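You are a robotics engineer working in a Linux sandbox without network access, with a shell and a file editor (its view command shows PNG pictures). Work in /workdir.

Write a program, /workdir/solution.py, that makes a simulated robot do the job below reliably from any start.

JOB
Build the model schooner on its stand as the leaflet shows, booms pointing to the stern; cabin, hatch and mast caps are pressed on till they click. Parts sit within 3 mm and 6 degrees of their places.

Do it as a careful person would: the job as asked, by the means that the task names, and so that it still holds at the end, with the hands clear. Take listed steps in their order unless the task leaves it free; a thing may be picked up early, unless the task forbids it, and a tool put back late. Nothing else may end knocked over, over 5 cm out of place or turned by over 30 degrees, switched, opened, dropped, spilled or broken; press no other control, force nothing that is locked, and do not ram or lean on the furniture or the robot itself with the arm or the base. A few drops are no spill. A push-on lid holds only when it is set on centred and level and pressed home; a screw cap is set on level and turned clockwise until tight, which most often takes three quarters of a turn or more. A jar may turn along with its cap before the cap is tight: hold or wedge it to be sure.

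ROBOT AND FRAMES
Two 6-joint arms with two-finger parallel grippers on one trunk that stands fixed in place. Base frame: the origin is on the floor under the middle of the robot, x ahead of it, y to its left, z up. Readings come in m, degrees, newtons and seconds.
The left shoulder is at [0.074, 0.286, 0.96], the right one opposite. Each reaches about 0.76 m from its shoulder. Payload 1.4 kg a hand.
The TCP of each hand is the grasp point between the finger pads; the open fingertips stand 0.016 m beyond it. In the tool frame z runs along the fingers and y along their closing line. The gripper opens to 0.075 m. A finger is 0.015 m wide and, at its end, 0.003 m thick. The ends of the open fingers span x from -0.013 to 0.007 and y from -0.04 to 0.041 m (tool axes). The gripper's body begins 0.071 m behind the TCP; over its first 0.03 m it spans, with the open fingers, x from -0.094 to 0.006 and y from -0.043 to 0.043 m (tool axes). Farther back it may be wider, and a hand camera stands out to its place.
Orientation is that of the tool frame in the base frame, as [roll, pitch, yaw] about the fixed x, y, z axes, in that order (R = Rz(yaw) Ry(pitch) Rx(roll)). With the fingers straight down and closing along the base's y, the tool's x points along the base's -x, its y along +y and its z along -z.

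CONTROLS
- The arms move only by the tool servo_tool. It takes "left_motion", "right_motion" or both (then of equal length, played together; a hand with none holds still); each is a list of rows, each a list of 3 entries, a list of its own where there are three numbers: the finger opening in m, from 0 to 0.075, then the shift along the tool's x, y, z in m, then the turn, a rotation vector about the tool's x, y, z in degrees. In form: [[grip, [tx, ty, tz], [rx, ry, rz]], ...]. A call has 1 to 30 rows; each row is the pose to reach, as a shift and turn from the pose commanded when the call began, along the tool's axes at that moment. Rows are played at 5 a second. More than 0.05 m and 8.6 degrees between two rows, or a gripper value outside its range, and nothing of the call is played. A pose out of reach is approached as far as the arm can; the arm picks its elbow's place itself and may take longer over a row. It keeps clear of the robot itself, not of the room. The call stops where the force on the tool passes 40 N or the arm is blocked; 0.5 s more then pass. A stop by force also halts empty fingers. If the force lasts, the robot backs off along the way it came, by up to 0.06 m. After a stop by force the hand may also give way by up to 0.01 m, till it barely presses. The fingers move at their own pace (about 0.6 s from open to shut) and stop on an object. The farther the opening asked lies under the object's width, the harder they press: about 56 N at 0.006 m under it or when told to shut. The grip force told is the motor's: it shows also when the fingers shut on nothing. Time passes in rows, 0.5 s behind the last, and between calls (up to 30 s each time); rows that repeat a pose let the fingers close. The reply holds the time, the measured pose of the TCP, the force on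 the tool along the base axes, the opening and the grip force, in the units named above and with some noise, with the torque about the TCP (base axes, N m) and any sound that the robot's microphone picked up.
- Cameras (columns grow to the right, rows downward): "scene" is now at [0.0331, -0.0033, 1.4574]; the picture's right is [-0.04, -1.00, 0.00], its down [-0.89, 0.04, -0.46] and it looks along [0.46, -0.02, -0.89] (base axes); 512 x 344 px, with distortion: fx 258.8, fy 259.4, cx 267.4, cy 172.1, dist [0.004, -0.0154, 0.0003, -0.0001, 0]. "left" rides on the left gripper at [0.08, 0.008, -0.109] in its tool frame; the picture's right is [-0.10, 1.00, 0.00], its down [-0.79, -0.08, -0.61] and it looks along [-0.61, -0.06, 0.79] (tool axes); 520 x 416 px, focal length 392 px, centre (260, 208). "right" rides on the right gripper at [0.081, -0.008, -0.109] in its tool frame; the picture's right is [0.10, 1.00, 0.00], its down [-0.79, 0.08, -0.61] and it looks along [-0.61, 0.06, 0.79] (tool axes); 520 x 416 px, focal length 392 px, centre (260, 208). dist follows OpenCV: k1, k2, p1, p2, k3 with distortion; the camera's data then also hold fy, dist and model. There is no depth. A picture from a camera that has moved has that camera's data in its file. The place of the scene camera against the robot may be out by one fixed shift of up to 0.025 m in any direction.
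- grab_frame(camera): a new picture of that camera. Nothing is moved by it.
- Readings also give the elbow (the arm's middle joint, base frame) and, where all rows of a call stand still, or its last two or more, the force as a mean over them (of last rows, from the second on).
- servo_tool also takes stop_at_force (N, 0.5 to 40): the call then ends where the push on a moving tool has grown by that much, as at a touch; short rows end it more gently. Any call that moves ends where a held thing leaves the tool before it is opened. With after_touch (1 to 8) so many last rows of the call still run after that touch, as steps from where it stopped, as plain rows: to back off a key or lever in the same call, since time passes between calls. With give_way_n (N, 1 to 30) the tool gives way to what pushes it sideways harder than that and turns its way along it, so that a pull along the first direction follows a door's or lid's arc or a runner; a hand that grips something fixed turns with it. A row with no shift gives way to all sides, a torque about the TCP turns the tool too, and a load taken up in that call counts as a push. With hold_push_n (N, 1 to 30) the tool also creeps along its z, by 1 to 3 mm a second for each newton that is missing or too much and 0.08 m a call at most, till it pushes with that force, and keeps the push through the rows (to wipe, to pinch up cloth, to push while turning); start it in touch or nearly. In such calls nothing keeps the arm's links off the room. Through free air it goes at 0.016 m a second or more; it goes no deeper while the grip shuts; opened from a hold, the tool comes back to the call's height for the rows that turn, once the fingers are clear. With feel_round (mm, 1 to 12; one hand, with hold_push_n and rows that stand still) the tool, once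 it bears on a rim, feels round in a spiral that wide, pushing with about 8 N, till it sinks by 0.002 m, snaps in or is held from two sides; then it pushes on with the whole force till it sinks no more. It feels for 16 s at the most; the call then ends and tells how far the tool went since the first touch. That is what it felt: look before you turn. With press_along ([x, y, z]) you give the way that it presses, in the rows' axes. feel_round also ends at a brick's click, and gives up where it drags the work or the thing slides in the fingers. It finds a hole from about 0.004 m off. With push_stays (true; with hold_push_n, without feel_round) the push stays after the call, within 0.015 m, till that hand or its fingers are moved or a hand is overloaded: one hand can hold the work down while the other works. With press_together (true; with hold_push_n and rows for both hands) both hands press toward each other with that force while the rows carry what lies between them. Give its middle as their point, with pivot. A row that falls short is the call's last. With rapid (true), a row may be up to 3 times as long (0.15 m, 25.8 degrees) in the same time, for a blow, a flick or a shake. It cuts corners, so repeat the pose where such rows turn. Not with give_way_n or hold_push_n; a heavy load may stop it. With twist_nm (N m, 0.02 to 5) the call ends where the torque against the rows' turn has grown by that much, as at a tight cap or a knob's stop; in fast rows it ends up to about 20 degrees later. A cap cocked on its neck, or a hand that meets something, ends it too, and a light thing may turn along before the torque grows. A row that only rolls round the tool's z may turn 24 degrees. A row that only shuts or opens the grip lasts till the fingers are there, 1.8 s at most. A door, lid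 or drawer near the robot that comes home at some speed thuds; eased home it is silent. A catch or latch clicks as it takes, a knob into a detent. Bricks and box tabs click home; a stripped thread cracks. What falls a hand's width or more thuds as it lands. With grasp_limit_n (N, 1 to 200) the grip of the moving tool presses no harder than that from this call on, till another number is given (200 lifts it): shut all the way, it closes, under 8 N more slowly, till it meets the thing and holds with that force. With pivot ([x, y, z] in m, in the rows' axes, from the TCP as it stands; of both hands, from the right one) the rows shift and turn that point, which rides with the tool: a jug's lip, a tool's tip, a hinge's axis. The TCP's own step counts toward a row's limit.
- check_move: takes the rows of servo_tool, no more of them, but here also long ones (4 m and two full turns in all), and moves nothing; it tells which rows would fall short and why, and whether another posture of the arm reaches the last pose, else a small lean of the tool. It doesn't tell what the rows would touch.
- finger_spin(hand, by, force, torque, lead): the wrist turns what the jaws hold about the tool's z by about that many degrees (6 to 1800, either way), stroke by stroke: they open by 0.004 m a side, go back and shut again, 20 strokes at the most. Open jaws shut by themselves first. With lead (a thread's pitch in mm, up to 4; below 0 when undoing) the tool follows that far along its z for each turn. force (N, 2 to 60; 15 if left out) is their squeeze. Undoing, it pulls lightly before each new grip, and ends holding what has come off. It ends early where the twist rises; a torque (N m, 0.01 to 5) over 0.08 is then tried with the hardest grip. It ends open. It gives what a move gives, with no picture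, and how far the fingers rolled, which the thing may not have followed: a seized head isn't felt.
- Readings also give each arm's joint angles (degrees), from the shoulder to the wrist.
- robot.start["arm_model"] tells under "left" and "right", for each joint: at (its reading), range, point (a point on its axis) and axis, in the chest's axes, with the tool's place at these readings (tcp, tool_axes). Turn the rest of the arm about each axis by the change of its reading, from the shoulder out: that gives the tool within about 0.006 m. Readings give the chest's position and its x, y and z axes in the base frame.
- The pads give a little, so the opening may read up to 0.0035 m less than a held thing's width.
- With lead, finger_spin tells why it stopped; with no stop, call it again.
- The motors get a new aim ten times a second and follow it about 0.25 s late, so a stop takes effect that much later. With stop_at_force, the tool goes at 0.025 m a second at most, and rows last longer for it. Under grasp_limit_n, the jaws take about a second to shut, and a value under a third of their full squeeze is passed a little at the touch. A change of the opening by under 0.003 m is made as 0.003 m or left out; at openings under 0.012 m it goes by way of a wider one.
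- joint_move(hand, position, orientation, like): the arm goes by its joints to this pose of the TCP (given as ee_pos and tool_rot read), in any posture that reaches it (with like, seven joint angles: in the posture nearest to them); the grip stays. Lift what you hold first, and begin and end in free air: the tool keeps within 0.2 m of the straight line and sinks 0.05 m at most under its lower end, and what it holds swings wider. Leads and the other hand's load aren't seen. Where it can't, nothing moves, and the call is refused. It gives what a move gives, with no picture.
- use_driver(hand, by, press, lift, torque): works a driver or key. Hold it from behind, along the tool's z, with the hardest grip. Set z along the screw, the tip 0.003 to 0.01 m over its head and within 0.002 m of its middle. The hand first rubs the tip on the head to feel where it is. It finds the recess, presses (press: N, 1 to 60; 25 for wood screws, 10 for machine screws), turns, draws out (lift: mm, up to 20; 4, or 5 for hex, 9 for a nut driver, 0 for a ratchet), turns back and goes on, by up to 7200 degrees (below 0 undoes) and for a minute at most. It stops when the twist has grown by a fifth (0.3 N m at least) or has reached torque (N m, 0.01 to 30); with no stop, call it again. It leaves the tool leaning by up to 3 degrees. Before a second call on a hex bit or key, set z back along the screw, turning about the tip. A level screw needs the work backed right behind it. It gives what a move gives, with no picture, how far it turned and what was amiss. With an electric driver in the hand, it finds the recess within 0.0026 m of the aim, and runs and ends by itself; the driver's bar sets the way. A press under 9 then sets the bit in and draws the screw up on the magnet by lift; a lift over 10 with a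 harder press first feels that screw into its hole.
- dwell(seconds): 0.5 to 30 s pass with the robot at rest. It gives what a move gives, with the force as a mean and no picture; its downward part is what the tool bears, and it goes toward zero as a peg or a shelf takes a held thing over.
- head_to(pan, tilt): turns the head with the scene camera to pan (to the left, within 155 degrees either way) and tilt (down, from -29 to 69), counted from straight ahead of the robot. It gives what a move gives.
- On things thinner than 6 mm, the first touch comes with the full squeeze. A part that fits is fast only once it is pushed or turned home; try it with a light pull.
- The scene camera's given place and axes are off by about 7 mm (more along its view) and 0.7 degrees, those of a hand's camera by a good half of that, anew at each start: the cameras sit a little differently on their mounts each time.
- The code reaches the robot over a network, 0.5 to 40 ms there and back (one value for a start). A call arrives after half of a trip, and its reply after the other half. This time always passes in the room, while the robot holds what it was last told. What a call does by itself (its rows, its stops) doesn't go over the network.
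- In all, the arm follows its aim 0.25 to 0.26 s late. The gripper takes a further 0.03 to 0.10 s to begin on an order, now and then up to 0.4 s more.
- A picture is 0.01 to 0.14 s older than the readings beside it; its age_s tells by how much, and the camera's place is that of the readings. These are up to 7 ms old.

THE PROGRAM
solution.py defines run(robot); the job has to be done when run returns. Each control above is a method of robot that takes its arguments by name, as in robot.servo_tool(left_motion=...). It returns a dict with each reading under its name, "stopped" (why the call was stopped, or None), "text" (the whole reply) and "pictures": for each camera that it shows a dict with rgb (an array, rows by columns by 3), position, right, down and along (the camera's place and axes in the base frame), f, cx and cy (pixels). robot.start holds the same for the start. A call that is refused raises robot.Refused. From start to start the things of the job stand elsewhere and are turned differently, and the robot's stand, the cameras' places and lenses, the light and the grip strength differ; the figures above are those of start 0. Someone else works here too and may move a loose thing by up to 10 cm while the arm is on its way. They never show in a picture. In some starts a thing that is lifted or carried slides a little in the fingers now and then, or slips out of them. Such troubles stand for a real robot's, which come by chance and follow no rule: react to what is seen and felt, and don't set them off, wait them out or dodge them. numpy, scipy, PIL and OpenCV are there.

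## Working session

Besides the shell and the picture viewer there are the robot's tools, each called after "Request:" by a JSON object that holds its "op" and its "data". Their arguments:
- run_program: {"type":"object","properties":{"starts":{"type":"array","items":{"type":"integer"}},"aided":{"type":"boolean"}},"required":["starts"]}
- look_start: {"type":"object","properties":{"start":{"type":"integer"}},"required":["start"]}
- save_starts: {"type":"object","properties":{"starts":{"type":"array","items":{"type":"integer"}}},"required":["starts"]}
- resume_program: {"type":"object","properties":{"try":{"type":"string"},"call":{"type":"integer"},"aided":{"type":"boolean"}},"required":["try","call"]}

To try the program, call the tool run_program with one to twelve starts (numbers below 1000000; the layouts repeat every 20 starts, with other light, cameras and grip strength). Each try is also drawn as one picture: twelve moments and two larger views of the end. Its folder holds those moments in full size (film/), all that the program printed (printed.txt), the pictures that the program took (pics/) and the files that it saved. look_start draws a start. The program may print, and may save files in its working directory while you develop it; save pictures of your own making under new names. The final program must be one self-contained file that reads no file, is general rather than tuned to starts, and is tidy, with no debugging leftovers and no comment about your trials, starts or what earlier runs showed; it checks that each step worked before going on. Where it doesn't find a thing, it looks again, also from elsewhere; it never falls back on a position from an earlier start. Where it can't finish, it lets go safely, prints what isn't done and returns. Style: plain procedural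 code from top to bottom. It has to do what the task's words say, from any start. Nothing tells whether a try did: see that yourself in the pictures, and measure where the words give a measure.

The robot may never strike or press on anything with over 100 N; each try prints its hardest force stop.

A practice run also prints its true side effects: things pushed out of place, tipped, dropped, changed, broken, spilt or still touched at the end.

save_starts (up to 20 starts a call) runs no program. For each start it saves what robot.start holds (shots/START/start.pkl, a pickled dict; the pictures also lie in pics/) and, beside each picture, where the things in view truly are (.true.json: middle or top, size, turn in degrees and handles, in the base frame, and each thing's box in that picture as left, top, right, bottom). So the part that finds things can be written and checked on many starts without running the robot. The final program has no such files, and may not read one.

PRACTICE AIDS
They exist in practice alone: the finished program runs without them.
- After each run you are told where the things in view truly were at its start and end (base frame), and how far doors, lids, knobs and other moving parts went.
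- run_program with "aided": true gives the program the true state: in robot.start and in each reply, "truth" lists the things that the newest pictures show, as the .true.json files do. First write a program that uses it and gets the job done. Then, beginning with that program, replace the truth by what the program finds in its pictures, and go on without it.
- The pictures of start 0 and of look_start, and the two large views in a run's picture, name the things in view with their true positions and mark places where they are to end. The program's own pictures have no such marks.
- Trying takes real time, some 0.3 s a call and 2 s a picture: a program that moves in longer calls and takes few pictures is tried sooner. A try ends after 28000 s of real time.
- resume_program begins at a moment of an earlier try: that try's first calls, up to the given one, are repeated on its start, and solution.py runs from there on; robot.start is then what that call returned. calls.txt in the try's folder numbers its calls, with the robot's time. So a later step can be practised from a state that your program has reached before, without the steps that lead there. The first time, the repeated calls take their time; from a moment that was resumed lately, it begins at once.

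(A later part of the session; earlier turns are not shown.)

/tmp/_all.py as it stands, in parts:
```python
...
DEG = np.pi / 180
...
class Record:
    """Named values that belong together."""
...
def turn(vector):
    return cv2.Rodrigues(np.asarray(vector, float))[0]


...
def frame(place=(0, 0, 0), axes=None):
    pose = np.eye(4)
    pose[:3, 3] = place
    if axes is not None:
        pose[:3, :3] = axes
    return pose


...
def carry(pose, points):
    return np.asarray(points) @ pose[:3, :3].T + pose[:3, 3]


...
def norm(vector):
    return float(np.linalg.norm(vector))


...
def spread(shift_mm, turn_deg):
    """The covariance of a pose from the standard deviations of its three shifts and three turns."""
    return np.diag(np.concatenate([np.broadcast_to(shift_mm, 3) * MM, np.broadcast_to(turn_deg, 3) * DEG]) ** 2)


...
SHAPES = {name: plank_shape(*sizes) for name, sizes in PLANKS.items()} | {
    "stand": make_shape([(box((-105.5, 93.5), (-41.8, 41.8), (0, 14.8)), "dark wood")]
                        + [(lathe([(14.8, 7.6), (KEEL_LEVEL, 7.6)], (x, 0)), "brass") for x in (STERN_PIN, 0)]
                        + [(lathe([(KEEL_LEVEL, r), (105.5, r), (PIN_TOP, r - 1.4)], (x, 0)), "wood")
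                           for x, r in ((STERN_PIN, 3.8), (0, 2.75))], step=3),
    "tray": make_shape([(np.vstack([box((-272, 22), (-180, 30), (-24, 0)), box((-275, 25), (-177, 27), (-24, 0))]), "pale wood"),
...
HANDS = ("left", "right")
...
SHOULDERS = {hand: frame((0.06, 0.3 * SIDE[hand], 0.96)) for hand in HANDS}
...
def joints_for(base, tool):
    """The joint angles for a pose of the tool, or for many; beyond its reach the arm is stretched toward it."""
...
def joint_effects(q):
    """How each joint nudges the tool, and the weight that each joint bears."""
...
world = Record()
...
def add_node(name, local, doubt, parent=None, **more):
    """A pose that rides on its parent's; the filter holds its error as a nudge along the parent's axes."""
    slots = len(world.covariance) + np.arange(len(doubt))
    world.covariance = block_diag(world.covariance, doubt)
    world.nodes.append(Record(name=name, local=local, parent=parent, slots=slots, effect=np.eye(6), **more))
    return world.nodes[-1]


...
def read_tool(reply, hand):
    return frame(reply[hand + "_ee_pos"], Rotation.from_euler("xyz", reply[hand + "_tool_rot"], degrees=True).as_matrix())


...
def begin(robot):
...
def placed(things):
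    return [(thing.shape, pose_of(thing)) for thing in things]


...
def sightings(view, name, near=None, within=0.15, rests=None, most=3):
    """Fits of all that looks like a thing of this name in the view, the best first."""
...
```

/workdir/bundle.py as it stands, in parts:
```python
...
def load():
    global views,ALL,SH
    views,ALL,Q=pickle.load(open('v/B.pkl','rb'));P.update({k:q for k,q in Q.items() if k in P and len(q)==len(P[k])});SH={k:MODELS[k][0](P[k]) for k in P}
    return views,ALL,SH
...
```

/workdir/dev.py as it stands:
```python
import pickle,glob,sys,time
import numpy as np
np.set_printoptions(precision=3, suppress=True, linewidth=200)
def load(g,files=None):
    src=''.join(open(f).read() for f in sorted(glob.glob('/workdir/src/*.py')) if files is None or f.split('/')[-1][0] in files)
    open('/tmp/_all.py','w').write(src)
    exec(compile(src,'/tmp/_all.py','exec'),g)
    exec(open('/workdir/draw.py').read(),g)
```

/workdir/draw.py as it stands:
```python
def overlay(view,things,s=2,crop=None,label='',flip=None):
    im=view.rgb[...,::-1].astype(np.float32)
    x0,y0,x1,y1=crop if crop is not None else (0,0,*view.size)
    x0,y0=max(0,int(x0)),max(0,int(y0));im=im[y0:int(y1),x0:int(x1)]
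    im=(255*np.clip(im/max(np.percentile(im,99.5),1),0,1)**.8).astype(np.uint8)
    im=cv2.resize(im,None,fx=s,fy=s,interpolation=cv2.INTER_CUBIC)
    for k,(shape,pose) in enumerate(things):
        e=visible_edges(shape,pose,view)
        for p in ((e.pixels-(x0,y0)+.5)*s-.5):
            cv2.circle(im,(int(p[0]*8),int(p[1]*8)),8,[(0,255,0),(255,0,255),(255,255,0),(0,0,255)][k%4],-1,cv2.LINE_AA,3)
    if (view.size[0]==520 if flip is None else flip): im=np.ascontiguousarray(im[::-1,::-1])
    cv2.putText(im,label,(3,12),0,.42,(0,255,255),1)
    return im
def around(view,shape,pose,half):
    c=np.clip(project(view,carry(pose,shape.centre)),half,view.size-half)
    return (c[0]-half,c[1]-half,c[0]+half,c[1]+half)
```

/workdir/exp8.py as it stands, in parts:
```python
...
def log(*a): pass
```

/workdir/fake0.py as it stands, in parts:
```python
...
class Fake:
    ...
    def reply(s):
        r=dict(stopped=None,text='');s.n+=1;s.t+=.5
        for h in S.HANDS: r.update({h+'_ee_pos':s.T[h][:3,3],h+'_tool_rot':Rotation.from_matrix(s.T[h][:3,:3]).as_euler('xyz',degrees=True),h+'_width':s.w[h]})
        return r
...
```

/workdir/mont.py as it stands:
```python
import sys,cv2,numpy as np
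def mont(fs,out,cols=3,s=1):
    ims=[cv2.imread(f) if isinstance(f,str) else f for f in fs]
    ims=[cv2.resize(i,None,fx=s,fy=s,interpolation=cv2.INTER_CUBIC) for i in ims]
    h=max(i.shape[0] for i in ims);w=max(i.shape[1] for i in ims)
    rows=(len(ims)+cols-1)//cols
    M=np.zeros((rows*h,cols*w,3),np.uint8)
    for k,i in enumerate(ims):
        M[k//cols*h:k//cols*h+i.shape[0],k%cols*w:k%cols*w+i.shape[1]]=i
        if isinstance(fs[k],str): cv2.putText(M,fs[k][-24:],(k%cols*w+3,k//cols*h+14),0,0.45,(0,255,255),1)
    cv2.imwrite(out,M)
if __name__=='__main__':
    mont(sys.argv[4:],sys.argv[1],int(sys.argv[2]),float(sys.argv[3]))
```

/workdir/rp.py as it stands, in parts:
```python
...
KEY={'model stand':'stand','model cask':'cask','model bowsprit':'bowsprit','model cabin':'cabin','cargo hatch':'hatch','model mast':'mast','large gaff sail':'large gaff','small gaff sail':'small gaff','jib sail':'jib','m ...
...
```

View /workdir/v/a.png

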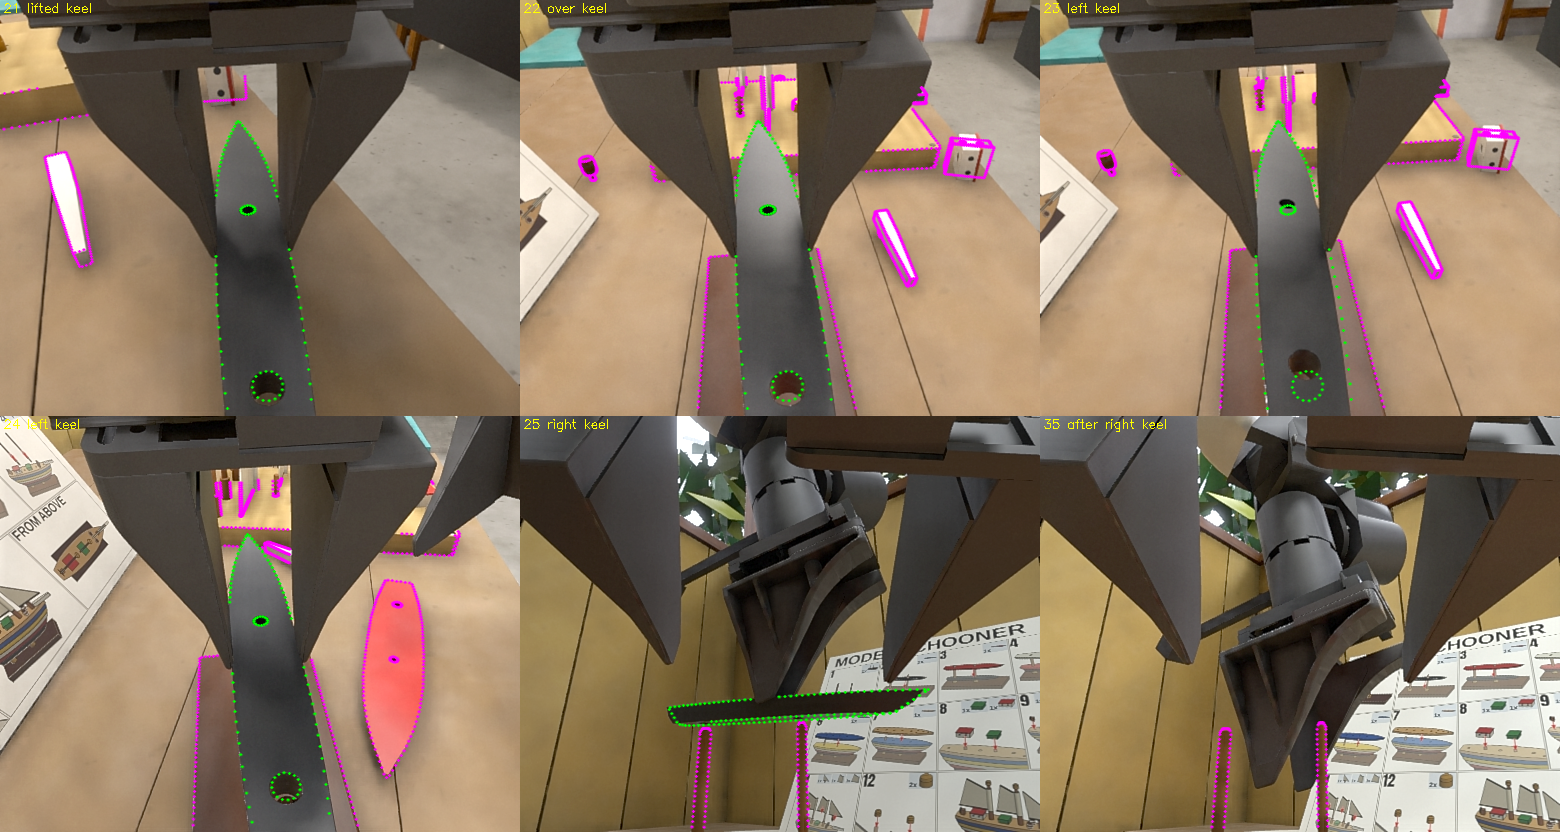

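```bash
cd /workdir; export OMP_NUM_THREADS=1 OPENBLAS_NUM_THREADS=1
cat > moves.py <<'E'
"""moves.py RUN: when the truth shows things moving"""
import pickle,sys,numpy as np
L=pickle.load(open('runs/'+sys.argv[1]+'/log.pkl','rb'));seen={};clock=0;n=0
for l in L:
    r=l['reply'];clock=r.get('clock',clock);n+=l['call']=='grab_frame'
    for t in r.get('truth') or []:
        k=t['name'];c=np.array(t['centre']);old=seen.setdefault(k,[])
        if not any(np.linalg.norm(c-o)<.004 for o,_,_ in old):
            if len(old)>=(2 if k in('model cask','model mast','mast cap') else 1): print('%.0f #%d'%(clock,n),k,old[-1][0],old[-1][1],'last seen %.0f'%old[-1][2],'->',c,t['yaw'],t.get('tilt'))
            old.append([c,t['yaw'],clock])
        else: [o for o in old if np.linalg.norm(c-o[0])<.004][0][2]=clock
E
python moves.py 011_start106 | head -12; echo; python moves.py 011_start109 | head; grep -v -E 'run in|seen|grip miss' runs/011_start106/printed.txt | sed -n 7,32p | cut -c1-140; python shv.py 1 3 011_start101 12 13 16
```

```text
24 #4 model stand [ 0.575 -0.094  0.794] 49.0 last seen 18 -> [ 0.581 -0.025  0.794] 48.0 0
63 #10 model helm [0.429 0.033 0.759] 120.0 last seen 62 -> [0.424 0.034 0.759] 152.0 90
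64 #10 red hull plank [0.415 0.054 0.746] -112.0 last seen 63 -> [0.41  0.056 0.757] -112.0 1
64 #10 model helm [0.424 0.034 0.759] 152.0 last seen 63 -> [0.42  0.035 0.769] 155.0 90
71 #11 red hull plank [0.41  0.056 0.757] -112.0 last seen 64 -> [0.397 0.164 1.272] 70.0 80
71 #11 model helm [0.42  0.035 0.769] 155.0 last seen 64 -> [0.39  0.27  0.747] 59.0 90
76 #11 red hull plank [0.397 0.164 1.272] 70.0 last seen 71 -> [0.495 0.11  0.761] 88.0 2
78 #12 red hull plank [0.495 0.11  0.761] 88.0 last seen 76 -> [0.497 0.112 0.753] 88.0 2
80 #12 red hull plank [0.497 0.112 0.753] 88.0 last seen 78 -> [0.498 0.111 0.749] 88.0 2
97 #15 black keel [ 0.355 -0.18   0.746] 2.0 last seen 95 -> [ 0.357 -0.176  0.751] 0.0 40
97 #15 model cabin [ 0.428 -0.196  0.768] -128.0 last seen 95 -> [ 0.43  -0.192  0.77 ] -130.0 12
182 #29 red hull plank [0.498 0.111 0.749] 88.0 last seen 176 -> [ 0.571 -0.095  0.87 ] 50.0 1

66 #10 red hull plank [0.427 0.1   0.746] 10.0 last seen 65 -> [0.425 0.11  0.746] 12.0 0
105 #15 model stand [ 0.503 -0.097  0.794] -59.0 last seen 104 -> [ 0.497 -0.094  0.796] -59.0 1
112 #16 model stand [ 0.497 -0.094  0.796] -59.0 last seen 105 -> [ 0.446 -0.001  0.803] -82.0 1
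112 #16 red hull plank [0.425 0.11  0.746] 12.0 last seen 105 -> [0.424 0.115 0.749] 11.0 14
114 #17 model stand [ 0.446 -0.001  0.803] -82.0 last seen 112 -> [0.453 0.001 0.795] -81.0 1
114 #17 red hull plank [0.424 0.115 0.749] 11.0 last seen 112 -> [0.428 0.116 0.755] 10.0 52
116 #17 red hull plank [0.428 0.116 0.755] 10.0 last seen 114 -> [0.426 0.128 0.746] 10.0 0
136 #20 black keel [ 0.291 -0.062  0.746] -98.0 last seen 135 -> [ 0.29  -0.06   0.758] -99.0 1
141 #21 black keel [ 0.29  -0.06   0.758] -99.0 last seen 136 -> [0.45  0.007 0.867] -81.0 1
144 #22 black keel [0.45  0.007 0.867] -81.0 last seen 141 -> [0.453 0.007 0.861] -82.0 0
  57   #9 hover red pl 0.68/96 s7 n2 bad helm err [1 1 0]
  60   #10 near red pl 0.67/96 s0 n2 bad helm err [1 1 0]
  63   width 41.6 of 42.7 moved [-1.2  1.  -1.7  4.6  7.8 -0.5]
  64   #11 lifted red pl 0.53/69 s1 n2 bad helm err [1 1 0]
  80   put [ 1.5 -0.9  0.9 -2.4 -5.1 -0.2]
  82   #13 put down red pl 0.71/101 s1 n1 err [ 2 -4  0]
  82 TROUBLE no way to move the stand
  82 keel right legs 1 value 4.2 width 0.0259 tilt 31
 103   width 0.0 of 25.9 moved [-2.7 -0.   7.7  3.5 -8.8 -3.9]
 104   #16 lifted keel BAD 0.43/39 s60 n9 bad large  stand cabin cask white  tray red pl err [  1  -2 -15]
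 115   #17 over keel BAD 0.07/38 s327 stand BAD 0.09/40 s28 n5 bad stand err [-220  -62 -139]
 121   #18 watch keel BAD 0.06/113 s32 stand BAD 0.02/43 s0 n6 bad stand err [-220  -62 -138]
 128   #19 right keel BAD 0.03/38 s249 stand BAD 0.03/40 s1 n5 bad stand err [-217  -85 -108]
 128   #20 left keel BAD 0.09/108 s118 stand BAD 0.02/41 s0 n6 bad stand err [-217  -85 -108]
 134   #21 right keel BAD 0.04/38 s246 stand BAD 0.04/44 s1 n5 bad stand err [-217  -85 -108]
 134   #22 left keel BAD 0.08/108 s120 stand BAD 0.01/41 s0 n6 bad stand err [-217  -85 -108]
 141   #23 right keel BAD 0.13/38 s203 stand BAD 0.03/38 s2 n5 bad stand err [-217  -86 -111]
 141   #24 left keel BAD 0.09/110 s93 stand BAD 0.01/43 s0 n6 bad stand err [-217  -86 -111]
 143   entered [ 2.2 -6.3]
 145   down [ 0.4 48.8] 0.04879999999999999
 147   down [ 0.9 26.1] 0.023799999999999988
 149   down [1.1 0.8] -0.0012000000000000136
 150   down [ 1.8 -1. ] -0.002
 153   #25 after right keel BAD 0.06/49 s59 stand BAD 0.10/151 s40 n4 bad stand err [-218  -86  -26]
 153   result [ 2.5 -0.8 -1.3 -0.1 -0.4 -0.1]
 159 red plank right legs 1 value 6.9 width 0.041419000000000004 tilt 30Traceback (most recent call last):
  File "/workdir/shv.py", line 24, in <module>
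    n,*h=a.rstrip('b').split(':');ims.append(draw(S[int(n)],scale,int(h[0]) if h else None,a.endswith('b')))
                                                  ~^^^^^^^^
KeyError: 12
```

View /workdir/v/a.png

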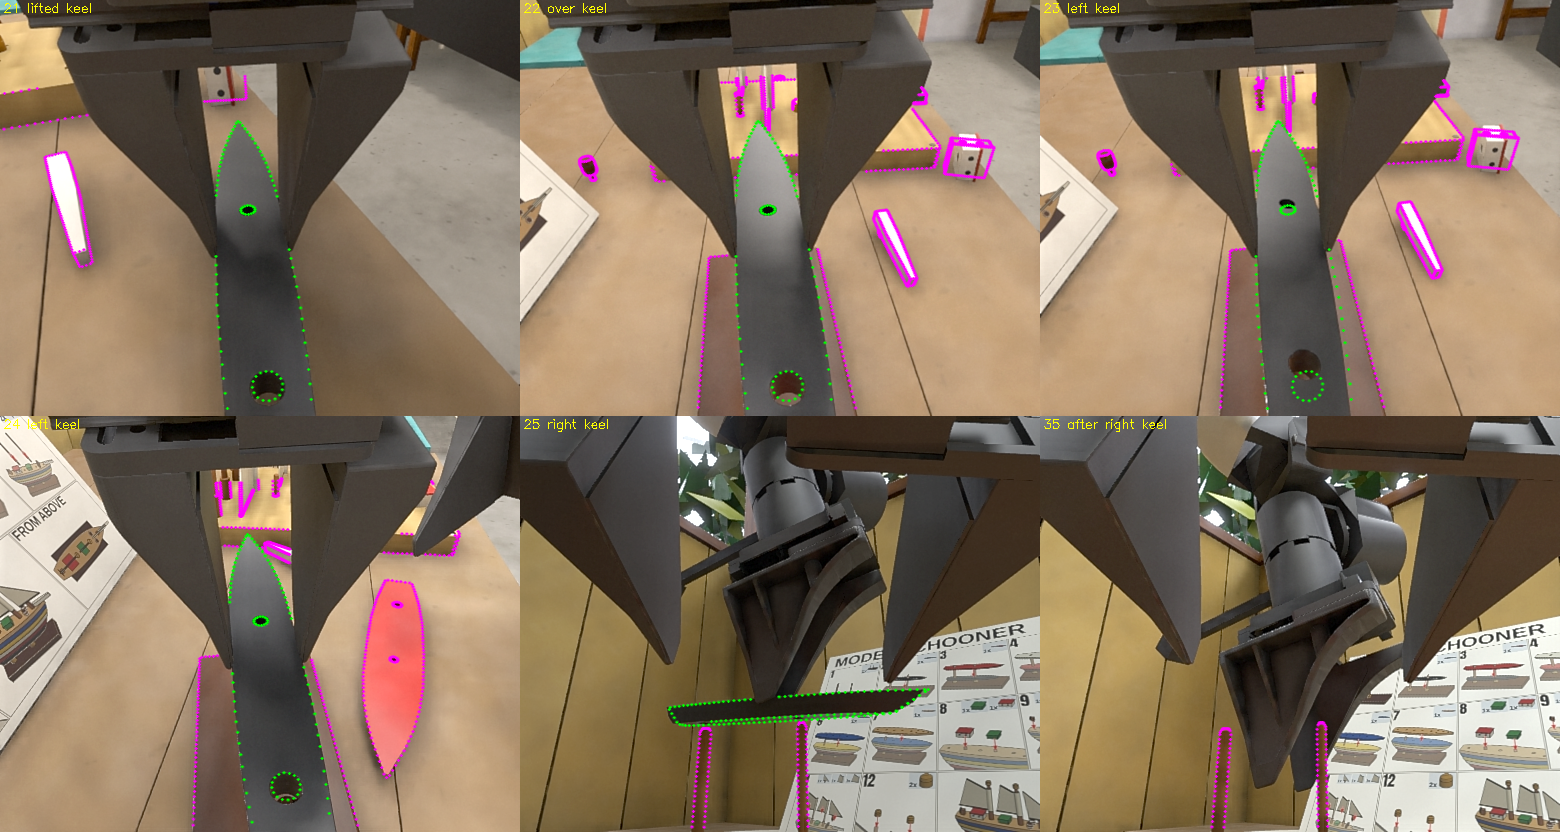

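```bash
cd /workdir; export OMP_NUM_THREADS=1 OPENBLAS_NUM_THREADS=1
awk '$1>=82 && $1<=104' runs/011_start106/printed.txt | cut -c1-140 | head -12; echo; awk '$1>=40 && $1<=118' runs/011_start109/printed.txt | cut -c1-140 | head -32;  python shv.py .75 4 011_start106 14 15 011_start109 9 10 11 15 011_start101 13 16
```

```text
  82   #13 put down red pl 0.71/101 s1 n1 err [ 2 -4  0]
  82 TROUBLE no way to move the stand
  82 keel right legs 1 value 4.2 width 0.0259 tilt 31
  90   #14 hover keel unseen n0 err [-1  0  0]
  94   #15 near keel unseen n0 err [-1  0  0]
  97   grip miss [ -1.3  -3.3  -1.5 -10.7  12.6  -4.4]
  99   grip miss [ 0.6  0.3 -1.2  4.2  0.3  1.1]
 101   grip miss [ 1.   0.1  0.9 -4.5  0.7 -4.4]
 103   width 0.0 of 25.9 moved [-2.7 -0.   7.7  3.5 -8.8 -3.9]
 104   #16 lifted keel BAD 0.43/39 s60 n9 bad large  stand cabin cask white  tray red pl err [  1  -2 -15]

  45   #8 lock stand unseen n0 err [0 0 0]
  50 site [452.2 -13.6] -82.21481585079238 ['red plank']
  50 red plank left legs 1 value 4.0 width 0.0427 tilt 0
  55   #9 hover red pl 0.56/80 s1 n3 err [ 0 -1  0]
  58   #10 near red pl 0.58/79 s4 n3 err [ 0 -1  0]
  60   grip miss [ 1.6 -0.9  0.5 -3.8 -5.4 -5.5]
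  62   grip miss [-2.6 -0.5 -0.9  1.2  9.5  2.8]
  64   grip miss [-0.4 -1.5  0.   0.5 -3.6 -4.7]
  66   width 0.0 of 42.7 moved [ 1.4 -0.5 10.8  0.1 -6.4  1.4]
  67   #11 lifted red pl BAD 0.02/45 s3 n3 err [ -2  10 -15]
  79   put [-3.9  0.3 -3.4 -1.2 14.8  2.9]
  82   #13 put down red pl BAD 0.03/83 s13 n2 err [-111  -76    4]
  82 stand left legs 1 value 3.1 width 0.0055 tilt 35
  93   #14 hover stand BAD 0.49/137 s9 n9 err [0 0 0]
  95   #15 near stand 0.48/159 s10 n9 err [0 0 0]
  98   grip miss [-1.3  0.4 -0.   2.4  6.  -2.3]
  99   grip miss [ 0.4  1.2 -4.3  3.3  1.6  2.4]
 102   grip miss [ 0.8  1.3 -0.7  5.4  1.9  2.7]
 104   width 5.2 of 5.5 moved [-4.8  8.7  2.1 13.9  5.3  3.6]
 105   #16 lifted stand BAD 0.44/138 s4 n7 err [-1  0  0]
 116   put [0.3 2.9 3.1 8.8 2.5 5.4]
 118   #18 put down stand 0.73/145 s11 n12 bad cabin helm err [ 1 -3 -1]
 118 keel left legs 1 value 3.7 width 0.0259 tilt 14
 118   hard way 0.014 2 3
```

View /workdir/v/a.png

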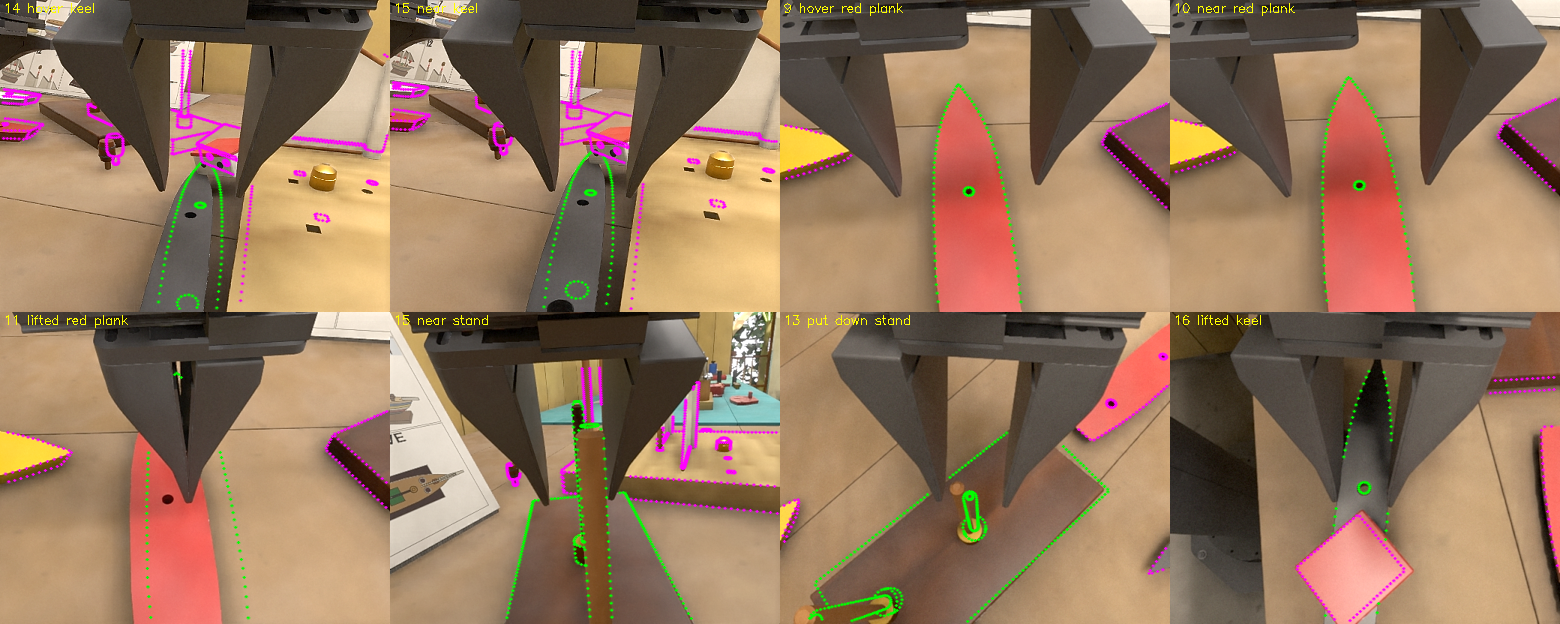

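```bash
cd /workdir; export OMP_NUM_THREADS=1 OPENBLAS_NUM_THREADS=1
cat > t28.py <<'E'
import dev;dev.load(globals());from dev import *
np.set_printoptions(precision=2,suppress=True,linewidth=220,floatmode='fixed',sign=' ')
R=[]
for n,f in enumerate(sorted(glob.glob('runs/01[01]_*/log.pkl'))):
  L=pickle.load(open(f,'rb'));last={}
  for l in L[1:]:
    r=l['reply']
    if l['call']!='servo_tool' or r['stopped'] or 'hold_push_n' in l['kw']: continue
    for h in HANDS:
      if h+'_motion' not in l['kw']: continue
      rows=l['kw'][h+'_motion'];m=joints_for(SHOULDERS[h],read_tool(r,h));q=np.array([joints_for(SHOULDERS[h],l['command'][h]@frame(t,turn(np.radians(w)))) for g,t,w in rows])
      if len(q)>=6 and rows[-1][0]>0 and np.allclose(q[-1],q[-2]):
        R.append((2*n+(h=='left'),q[-1]-q[-5],q[-1]-m,joint_effects(m)[1],m,len(q)==8))
I,run,lead,G,Q,slow=(np.array(x) for x in zip(*R));print(len(I),slow.sum())
for j in range(6):
    k=(abs(run[:,j])>.3*DEG)&(abs(lead[:,j])<2.5*DEG);s=np.sign(run[k,j]);g=G[k,j];y=lead[k,j]/DEG
    A=np.c_[s,s*abs(g),g,np.ones(k.sum()),np.clip(run[k,j]/DEG,-20,20)];c=np.linalg.lstsq(A,y,rcond=None)[0];e=y-A@c
    per=[(np.mean(e[I[k]==i]*s[I[k]==i]),np.mean(e[I[k]==i])) for i in set(I[k]) if (I[k]==i).sum()>6]
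    print(j,k.sum(),'s,s|g|,g,1,run',np.array2string(c,precision=3),'res %.2f'%e.std(),'per-arm sd of friction, bias',np.std(per,0),'g range',np.percentile(g,[5,95]))
E
python t28.py
```

```text
316 35
0 288 s,s|g|,g,1,run [ 0.148 -0.000  0.000  0.019  0.008] res 0.22 per-arm sd of friction, bias [ 0.06  0.06] g range [ 0.00  0.00]
1 304 s,s|g|,g,1,run [ 0.172  0.048 -0.006 -0.009  0.002] res 0.23 per-arm sd of friction, bias [ 0.07  0.07] g range [  2.03  11.84]
2 300 s,s|g|,g,1,run [ 0.155  0.044  0.031 -0.209  0.003] res 0.33 per-arm sd of friction, bias [ 0.11  0.09] g range [ 4.83  6.56]
3 304 s,s|g|,g,1,run [ 0.150  0.122 -0.087 -0.009  0.009] res 0.26 per-arm sd of friction, bias [ 0.07  0.08] g range [-0.28  1.62]
4 271 s,s|g|,g,1,run [ 0.259  0.402 -0.176 -0.011  0.005] res 0.18 per-arm sd of friction, bias [ 0.07  0.06] g range [-0.31  0.27]
5 313 s,s|g|,g,1,run [ 0.203 -1.038 -0.403  0.009  0.008] res 0.24 per-arm sd of friction, bias [ 0.08  0.08] g range [-0.03  0.03]
```

```bash
cd /workdir; export OMP_NUM_THREADS=1 OPENBLAS_NUM_THREADS=1
python - <<'E'
import pickle,glob,re,collections
C=collections.Counter();ex={}
for f in glob.glob('runs/0*/log.pkl'):
    for l in pickle.load(open(f,'rb')):
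        r=l['reply'] if isinstance(l,dict) else None
        if not r: continue
        for line in r.get('text','').split('\n'):
            k=re.sub(r'-?[\d.]+','#',line)[:110]
            if not re.match(r'(left|right)(_| joints)|chest|head pan|clock',line): C[k]+=1;ex[k]=line[:300]
        for k in r: C['KEY '+k]+=1
for k,n in C.most_common(): print(n,ex.get(k,k))
E
grep -h -i -E "short|reach|limit" runs/00[234]*/printed.txt | head -5 | cut -c1-400; cat t17.py t18.py
```

```text
[0.445, -0.3775, 0.8519] [-179.2, -18.2, -173.9] [-7.8, 61.9, 0.0, 45.9, 89.7, 95.1, -13.3] stopped in row 2 (right hand): the force on the tool passed its limit at 40 N (the readings are from after the stop); the commanded pose is now the measured one
from rp import *
ims=[]
for s in range(100,112):
    L=pickle.load(open(f'runs/010_start{s}/log.pkl','rb'));begin(Record(start=L[0]['reply']));T=truths(L)
    i=[i for i,l in enumerate(L) if l.get('tag')=='scene'][0];note_reply(L[i-1]['reply'])
    v=make_view(L[i]['reply']['pictures']['scene']);v.camera=add_node('scene',v.pose,spread(18,.8));aim_view(v);out=[];th=[];t0=time.time()
    for n in ['stand','red plank','blue plank','tray','leaflet','keel','yellow plank','deck','white plank']:
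        f=sightings(v,n)
        if not f: out.append(n[:4]+' none');continue
        t=[t for t in T if KEY[t['name']]==n];o=[g.score for g in f if norm(step_between(g.pose,f[0].pose)*(1,1,1,.1,.1,.1))>.03]
        e=step_between(truth_poses(t[0])[0],f[0].pose) if t else np.zeros(6)
        out.append(f"{n[:4]} {f[0].support:.2f}/{f[0].tint:.1f}/{f[0].score-max(o,default=0):.2f}"+('' if norm(e[:2])<.045 and abs(e[5])<.1 else ' BAD'));th.append(add_node(n,f[0].pose,spread((50,50,.05),(.03,.03,10)),shape=SHAPES[n]));th[-1].local[2,3]=TRAY_TOP if n=='tray' else TABLE;th[-1].local[:3,:3]=turn(Z*heading(th[-1].local[:3,0]));take_in(f[0],th[-1],v.camera);world.things=th;aim_view(v)
    print(s,round(time.time()-t0),*out,flush=True);aim_view(v,th);ims.append(overlay(v,placed(th),1))
mont(ims,'v/a.png',4)
from rp import *
from fitg import search
A=pickle.load(open('v/S.pkl','rb'))
def B(p):
    W,H,lean,z0=p
    return make_shape([(box((0,1.5),(-W/2,W/2),(0,H))@turn(Y*lean*DEG).T+(0,0,z0),'white')],step=10)
p=[424,493,30.5,1.5];S={}
for s in (100,102,104,105,109,111):
    vs=A[s][0][:3]+[v for v in A[s][0][3:] if len(v.fits)>3 and all(f.good for f in v.fits.values())]
    for v in vs: v.blockers=v.own+[(SHAPES[m],q) for m,q in v.things]
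    v=vs[0];g=cv2.morphologyEx((colour_share(v.image,'white')>.5).astype(np.uint8),cv2.MORPH_CLOSE,np.ones((9,9)));g[130:]=0;n,lab,st,_=cv2.connectedComponentsWithStats(cv2.morphologyEx(g,cv2.MORPH_OPEN,np.ones((15,15))));k=1+st[1:,4].argmax()
    P=np.argwhere(lab==k)[:,::-1];a,b=on_level(v,[P[(P[:,1]-P[:,0]).argmax()],P[P.sum(1).argmax()]],TABLE);print(s,a,b,norm(a-b))
    S[s]=[vs,frame((a+b)/2,turn(Z*(heading(a-b)-np.pi/2)))]
def joint(sh,vs,pose,r):
    H=np.linalg.inv(spread((10,10,.05),(.02,.02,3)));g=np.zeros(6);fs=[fit_shape(sh,pose,v,spread((5,5,.05),(.02,.02,1)) if r[0]>4 else spread(.3,.02),r) for v in vs]
    for f in fs: H=H+f.information;g=g+f.pull+f.information@step_between(pose,f.pose)
    return nudged(pose,np.linalg.solve(H,g)),sum(f.support*f.count for f in fs)/sum(f.count for f in fs)
def f(p,r):
    sh=B(p);return np.mean([joint(sh,vs,joint(sh,vs,P,r)[0],(3,))[1] for vs,P in S.values()])
for r,st in(((6,4),[4,8,2,1]),((4,3),[2,4,1,1])):
    for k in range(2):
        for s in S:S[s][1]=joint(B(p),*S[s],r)[0]
    pass
ims=[]
for s in S:
    vs,P=S[s];P=joint(B(p),vs,P,(5,3))[0];tr=dict(vs[0].things)['tray'];print(s,step_between(np.eye(4),inverse(tr)@P))
    ims+=[overlay(v,[(B(p),P)],.9) for v in (vs[0],max(vs[3:],key=lambda v:len(visible_edges(B(p),P,v).index)))]
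mont(ims,'v/a.png',4)
for H in range(290,420,10):
    sh=B([424,H,30.5,1.5]);print(H,round(sum(f.support*f.count for vs,P in S.values() for f in [fit_shape(sh,joint(B(p),vs,P,(5,3))[0],vs[0],spread(.3,.02),(2,))])),end='; ')Traceback (most recent call last):
  File "<stdin>", line 5, in <module>
KeyError: 'reply'
```

```bash
cd /workdir; export OMP_NUM_THREADS=1 OPENBLAS_NUM_THREADS=1
python - <<'E'
import pickle,glob,re,collections
C=collections.Counter();ex={}
for f in glob.glob('runs/0*/log.pkl'):
    for l in pickle.load(open(f,'rb')):
        r=l.get('reply') if isinstance(l,dict) else None
        if not r: continue
        for line in r.get('text','').split('\n'):
            k=re.sub(r'-?[\d.]+','#',line)[:110]
            if not re.match(r'(left|right)(_| joints)|chest|head pan|clock',line): C[k]+=1;ex[k]=line[:300]
        for k in r:
            if not k.startswith(('left','right')): C['KEY '+k]+=1
for k,n in C.most_common(): print(n,ex.get(k,k))
E
cat exp5.py | head -40; python - <<'E'
import pickle
A=pickle.load(open('/workdir/v/layouts.pkl','rb'))
print([len(v) for v in A.values()])
E
```

```text
1637 KEY stopped
1637 KEY text
1637 KEY pictures
1562 KEY truth
1082 KEY clock
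1082 KEY chest position
1082 KEY chest axes
1082 KEY head pan, tilt
554 taken
554 KEY taken
20 KEY arm_model
1 every row is in reach
1 KEY every row is in reach
1 heard: thud
1 KEY heard
1 right hand out of reach, approached as far as the arm can: row 9 (row 9: the arm would meet the robot's body; short by 0.003 m and 1.0 degrees)
1 stopped in row 22 (right hand): the held thing left the tool; the commanded pose is now the measured one
1 KEY stopped in row 22 (right hand)
def tag(t): world.robot.tag=t
def sync(arm,q):
    T=link_poses(SHOULDERS[arm.name],q)[6]
    r=note_reply(world.robot.joint_move(hand=arm.name,position=T[:3,3].tolist(),orientation=Rotation.from_matrix(T[:3,:3]).as_euler('xyz',degrees=True).tolist()));arm.command=T
def run(robot):
    begin(robot);L,R=world.arms['left'],world.arms['right']
    world.fixtures+=[(block((200,800),(-700,700),(740,900),40),np.eye(4)),(block((640,900),(-400,500),(740,1060),40),np.eye(4)),(block((0,900),(470,520),(740,1400),40),np.eye(4))]
    for a in (L,R):
        a.errors[0,3]=-4*DEG;a.parent.local=shifted(a.parent.local,[-.013,0,.004]);update_arm(a)
        sync(a,a.reading);travel(a,PARKED)
    keep=world.fixtures[1]
    for k in ((0,62),(28,60),(-28,60)):
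        robot.head_to(pan=k[0],tilt=k[1]);tag('scene');r=robot.grab_frame(camera='scene');tag('')
    for a in (L,R): tag('mount');take_picture(a);tag('')
    pts=np.array([(x,y,.75) for x in np.arange(.2,.77,.03) for y in np.arange(-.62,.66,.03)]);need=np.ones(len(pts))
    for a in (L,R):
        mine=need*(pts[:,1]*SIDE[a.name]>-.05);ob=obstacles_for(a);plan=[]
        for n in range(9):
            c=[]
            for t in pts[world.random.choice(len(pts),40,p=mine/mine.sum())]:
                for q in view_postures(a,t,.37,8,40):
                    v=view_from(a,q);r=v.pose[:3,3]-pts;d=np.linalg.norm(r,axis=1)
                    g=in_sight(v,pts,.008)*np.clip((.6-d)/.15,0,1)*np.clip((r[:,2]/d-.45)/.2,0,1);c.append((g@mine,len(c),q,g))
            for s,_,q,g in sorted(c)[::-1]:
                if gap(moving_bodies(a,q),ob)>.025: plan.append(q);mine=mine*(1-.9*g);break
        print(a.name,(mine>.3).sum())
        while plan:
            i=min(range(len(plan)),key=lambda i:norm((plan[i]-a.q)*LEVERS));q=plan.pop(i)
            try: travel(a,q)
            except Trouble as e: print(e);continue
            tag('survey');take_picture(a);tag('')
        travel(a,PARKED)
[16, 18, 17, 17, 18, 19, 17, 18, 17, 19, 18, 19, 16, 16, 16, 16, 16, 16, 16, 16]
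```

```bash
cd /workdir; export OMP_NUM_THREADS=1 OPENBLAS_NUM_THREADS=1
cat > t29.py <<'E'
from rp import *
A=pickle.load(open('v/S.pkl','rb'));SM=['cabin','hatch','bowsprit','cask','helm','cap','large gaff'];R={}
for s in map(int,sys.argv[1:]):
    vs,T=A[s];begin(Record(start=pickle.load(open('shots/0/start.pkl','rb'))));t0=time.time();F=[]
    for k,v in enumerate(vs[3:]):
        world.things=[add_node(n,p,spread(.5,.2),shape=SHAPES[n]) for n,p in v.things if n not in SM];v.blockers=v.own+placed(world.things);v.camera=add_node('c',v.pose,spread(1,.2))
        for n in SM:
            for f in sightings(v,n):
                c=carry(f.pose,SHAPES[n].centre)
                if all(g.name!=n or g.k!=k or norm(g.c-c)>.015 for g in F): f.c,f.k=c,k;f.true=min([(norm(t['centre']-c),KEY[t['name']]) for t in T]);F.append(f)
    print(s,len(vs)-3,'views',round(time.time()-t0),'s');R[s]=F
    for n in SM:
        G=sorted([f for f in F if f.name==n],key=lambda f:-f.score);P=[]
        for f in G:
            for p in P:
                if norm(p[0].c-f.c)<.02: p.append(f);break
            else: P.append([f])
        print('  %-8s'%n[:8],sum(KEY[t['name']]==n for t in T),*['%s%.2f(%.1f)x%d'%('+' if p[0].true[1]==n and p[0].true[0]<.015 else '-'+(p[0].true[1][:4] if p[0].true[0]<.015 else ''),p[0].score,p[0].tint,len(p)) for p in P[:5]])
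    pickle.dump(F,open(f'v/F{s}.pkl','wb'))
E
(python t29.py 100 101 102 > /tmp/a.txt 2>&1 &); python t29.py 103 104 105 > /tmp/b.txt 2>&1; sleep 10; cat /tmp/a.txt /tmp/b.txt
```

```text
Still running in the background as job /tmp/bash_jobs.1000/da2d322b4ef0 (pid 4684).
```

```bash
sleep 5; cat /tmp/a.txt /tmp/b.txt; top -bn1 | head -12
```

```text
top - 14:56:44 up  3:32,  0 users,  load average: 2.61, 2.31, 1.33
Tasks: 84 total, 3 running, 81 sleep, 0 d-sleep, 0 stopped, 0 zombie
%Cpu(s): 97.6 us,  2.4 sy,  0.0 ni,  0.0 id,  0.0 wa,  0.0 hi,  0.0 si,  0.0 st 
MiB Mem :   3984.7 total,   1786.2 free,   2129.4 used,    291.3 buff/cache     
MiB Swap:      0.0 total,      0.0 free,      0.0 used.   1855.4 avail Mem 

  PID USER      PR  NI    VIRT    RES    SHR S  %CPU  %MEM     TIME+ COMMAND
 4689 agent     20   0 1343412 961416  49672 R  95.9  23.6   9:15.60 python3.13
 4690 agent     20   0 1347804 973960  49708 R  95.9  23.9   9:12.75 python3.13
    1 root      10 -10   65464  13664  10140 S   0.0   0.3   0:34.54 process_a+
    2 root      20   0       0      0      0 S   0.0   0.0   0:00.00 kthreadd
    3 root      20   0       0      0      0 S   0.0   0.0   0:00.00 pool_work+
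```

```bash
cd /workdir; export OMP_NUM_THREADS=1 OPENBLAS_NUM_THREADS=1; ls v/F*; pkill -f t29.py; sleep 1
cat > t30.py <<'E'
from rp import *
import cProfile,pstats
A=pickle.load(open('v/S.pkl','rb'));SM=['cabin','hatch','bowsprit','cask','helm','cap','large gaff']
for s in A: pickle.dump(A[s],open(f'v/S{s}.pkl','wb'))
for s in (100,101,102,103,104):
  try: F=pickle.load(open(f'v/F{s}.pkl','rb'))
  except Exception: continue
  T=A[s][1];print(s,len(A[s][0])-3)
  for n in SM:
        G=sorted([f for f in F if f.name==n],key=lambda f:-f.score);P=[]
        for f in G:
            for p in P:
                if norm(p[0].c-f.c)<.02: p.append(f);break
            else: P.append([f])
        print('  %-8s'%n[:8],sum(KEY[t['name']]==n for t in T),*['%s%.2f(%.1f)x%d'%('+' if p[0].true[1]==n and p[0].true[0]<.015 else '-'+(p[0].true[1][:4] if p[0].true[0]<.015 else ''),p[0].score,p[0].tint,len(p)) for p in P[:5]])
vs,T=A[100];begin(Record(start=pickle.load(open('shots/0/start.pkl','rb'))));v=vs[14]
world.things=[add_node(n,p,spread(.5,.2),shape=SHAPES[n]) for n,p in v.things if n not in SM];v.blockers=v.own+placed(world.things);v.camera=add_node('c',v.pose,spread(1,.2))
cProfile.run('[sightings(v,n) for n in SM]','/tmp/p');pstats.Stats('/tmp/p').sort_stats('cumtime').print_stats(16)
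E
python t30.py | cut -c1-150
```

```text
v/F100.pkl
v/F101.pkl
v/F103.pkl
v/F104.pkl
100 18
  cabin    0 -0.76(0.9)x3 -0.67(0.8)x1 -0.64(0.8)x1 -0.61(0.9)x2 -0.60(0.8)x2
  hatch    0 -1.01(0.9)x2 -0.46(0.1)x2 -0.41(0.0)x1 -0.39(0.1)x1 -0.00(0.0)x1
  bowsprit 1 +0.95(0.9)x2 -0.89(0.7)x1 -0.88(0.9)x3 -0.88(1.0)x1 -0.86(1.0)x2
  cask     2 +1.02(0.9)x3 +1.02(0.9)x8 -0.77(0.3)x1 -0.76(0.8)x1 -0.67(0.5)x2
  helm     1 +0.72(0.7)x6 -0.55(0.4)x1 -0.53(0.5)x2 -0.35(0.2)x1 -0.33(0.3)x1
  cap      0 -0.91(0.9)x6 -0.91(0.9)x5 -0.53(0.6)x2 -0.48(0.4)x2 -0.47(0.2)x1
  large ga 1 -0.90(0.9)x3 -0.84(0.8)x2 -0.80(0.7)x1 -0.78(0.8)x2 -0.74(0.9)x1
101 16
  cabin    1 -0.79(0.8)x1 -0.69(0.8)x2 -0.66(0.8)x1 -0.61(0.7)x1 -0.59(0.9)x3
  hatch    1 +0.98(0.9)x2 -0.50(0.2)x1 -0.38(0.1)x1
  bowsprit 1 +1.14(1.0)x4 -1.00(0.9)x1 -0.84(0.9)x2 -0.82(0.9)x2 -0.76(0.9)x2
  cask     2 +0.88(0.7)x3 +0.86(0.7)x4 -0.77(0.4)x1 -0.70(0.5)x2 -0.63(0.8)x1
  helm     1 +0.70(0.6)x3 -cask0.55(0.3)x2 -0.54(0.3)x1 -cask0.54(0.4)x2 -0.45(0.1)x1
  cap      0 -1.05(0.9)x5 -1.03(0.8)x4 -0.69(0.6)x1 -0.64(0.3)x1 -0.60(0.1)x1
  large ga 1 -0.71(0.9)x1 -0.69(0.8)x1 -0.69(0.9)x1 -0.69(0.8)x1 -0.69(0.7)x2
103 18
  cabin    1 -1.14(1.0)x1 +1.01(0.9)x3 -0.70(0.8)x1 -0.67(0.7)x1 -0.66(0.7)x1
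  hatch    0 -0.98(0.9)x8 -0.63(0.5)x1 -0.57(0.0)x1 -0.55(0.5)x2
  bowsprit 1 +1.18(0.9)x5 -1.13(0.9)x2 -0.89(0.8)x1 -0.84(0.8)x2 -0.83(0.9)x2
  cask     2 +1.11(0.9)x8 -0.78(0.8)x1 -0.78(0.5)x2 -0.73(0.6)x3 -0.72(0.7)x1
  helm     1 +0.76(0.6)x6 -0.65(0.7)x1 -0.52(0.5)x2 -0.51(0.4)x1 -0.44(0.4)x1
  cap      0 -1.03(0.9)x5 -0.99(0.7)x5 -0.65(0.3)x2 -0.56(0.3)x1 -0.53(0.4)x1
  large ga 1 -0.92(0.8)x1 -0.79(0.4)x3 -0.78(0.8)x2 -0.73(0.8)x2 -0.72(0.7)x1
104 17
  cabin    1 -1.05(1.0)x3 -0.65(0.8)x2 -0.63(0.8)x1 -0.62(0.8)x1 -0.62(0.9)x5
  hatch    1 +0.98(0.9)x3 -0.93(0.9)x2 -0.43(0.0)x1 -0.00(0.0)x1
  bowsprit 1 +1.13(0.9)x4 -0.84(1.0)x3 -0.81(0.9)x1 -0.74(0.8)x1 -0.70(0.8)x1
  cask     2 +1.05(0.9)x10 +0.98(0.9)x4 -0.77(0.9)x1 -0.61(0.7)x1 -0.60(0.7)x1
  helm     1 -0.76(0.4)x1 +0.67(0.6)x2 -cask0.51(0.2)x3 -0.49(0.5)x1 -0.44(0.5)x4
  cap      0 -1.01(0.8)x3 -1.00(0.9)x3 -helm0.55(0.3)x1 -0.54(0.5)x1 -0.48(0.4)x1
  large ga 1 +1.03(0.8)x1 -0.75(0.9)x1 -0.75(0.9)x1 -0.74(0.9)x1 -0.71(0.7)x1
Sun Jan  3 14:57:18 2027    /tmp/p

         2773096 function calls (2772163 primitive calls) in 19.834 seconds

   Ordered by: cumulative time
   List reduced from 239 to 16 due to restriction <16>

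   ncalls  tottime  percall  cumtime  percall filename:lineno(function)
        1    0.000    0.000   19.834   19.834 {built-in method builtins.exec}
        1    0.005    0.005   19.834   19.834 <string>:1(<module>)
        7    0.062    0.009   19.829    2.833 /tmp/_all.py:1195(sightings)
       17    0.208    0.012   11.344    0.667 /tmp/_all.py:1154(likely_poses)
     6614    0.336    0.000    4.636    0.001 /tmp/_all.py:450(in_sight)
      134    0.074    0.001    4.145    0.031 /tmp/_all.py:586(colour_share)
      402    2.454    0.006    4.031    0.010 /tmp/_all.py:577(likeness)
     3171    1.300    0.000    3.974    0.001 /tmp/_all.py:554(edge_scores)
     3375    0.385    0.000    3.902    0.001 /tmp/_all.py:460(visible_edges)
    39674    2.010    0.000    3.496    0.000 /tmp/_all.py:195(hidden_by)
   290407    3.170    0.000    3.170    0.000 {method 'reduce' of 'numpy.ufunc' objects}
     3373    0.050    0.000    2.916    0.001 {built-in method builtins.sum}
     3239    0.173    0.000    2.806    0.001 /tmp/_all.py:592(visible_skin)
      402    0.013    0.000    2.637    0.007 /tmp/_all.py:589(<genexpr>)
   104348    0.047    0.000    2.395    0.000 {method 'sum' of 'numpy.ndarray' objects}
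```

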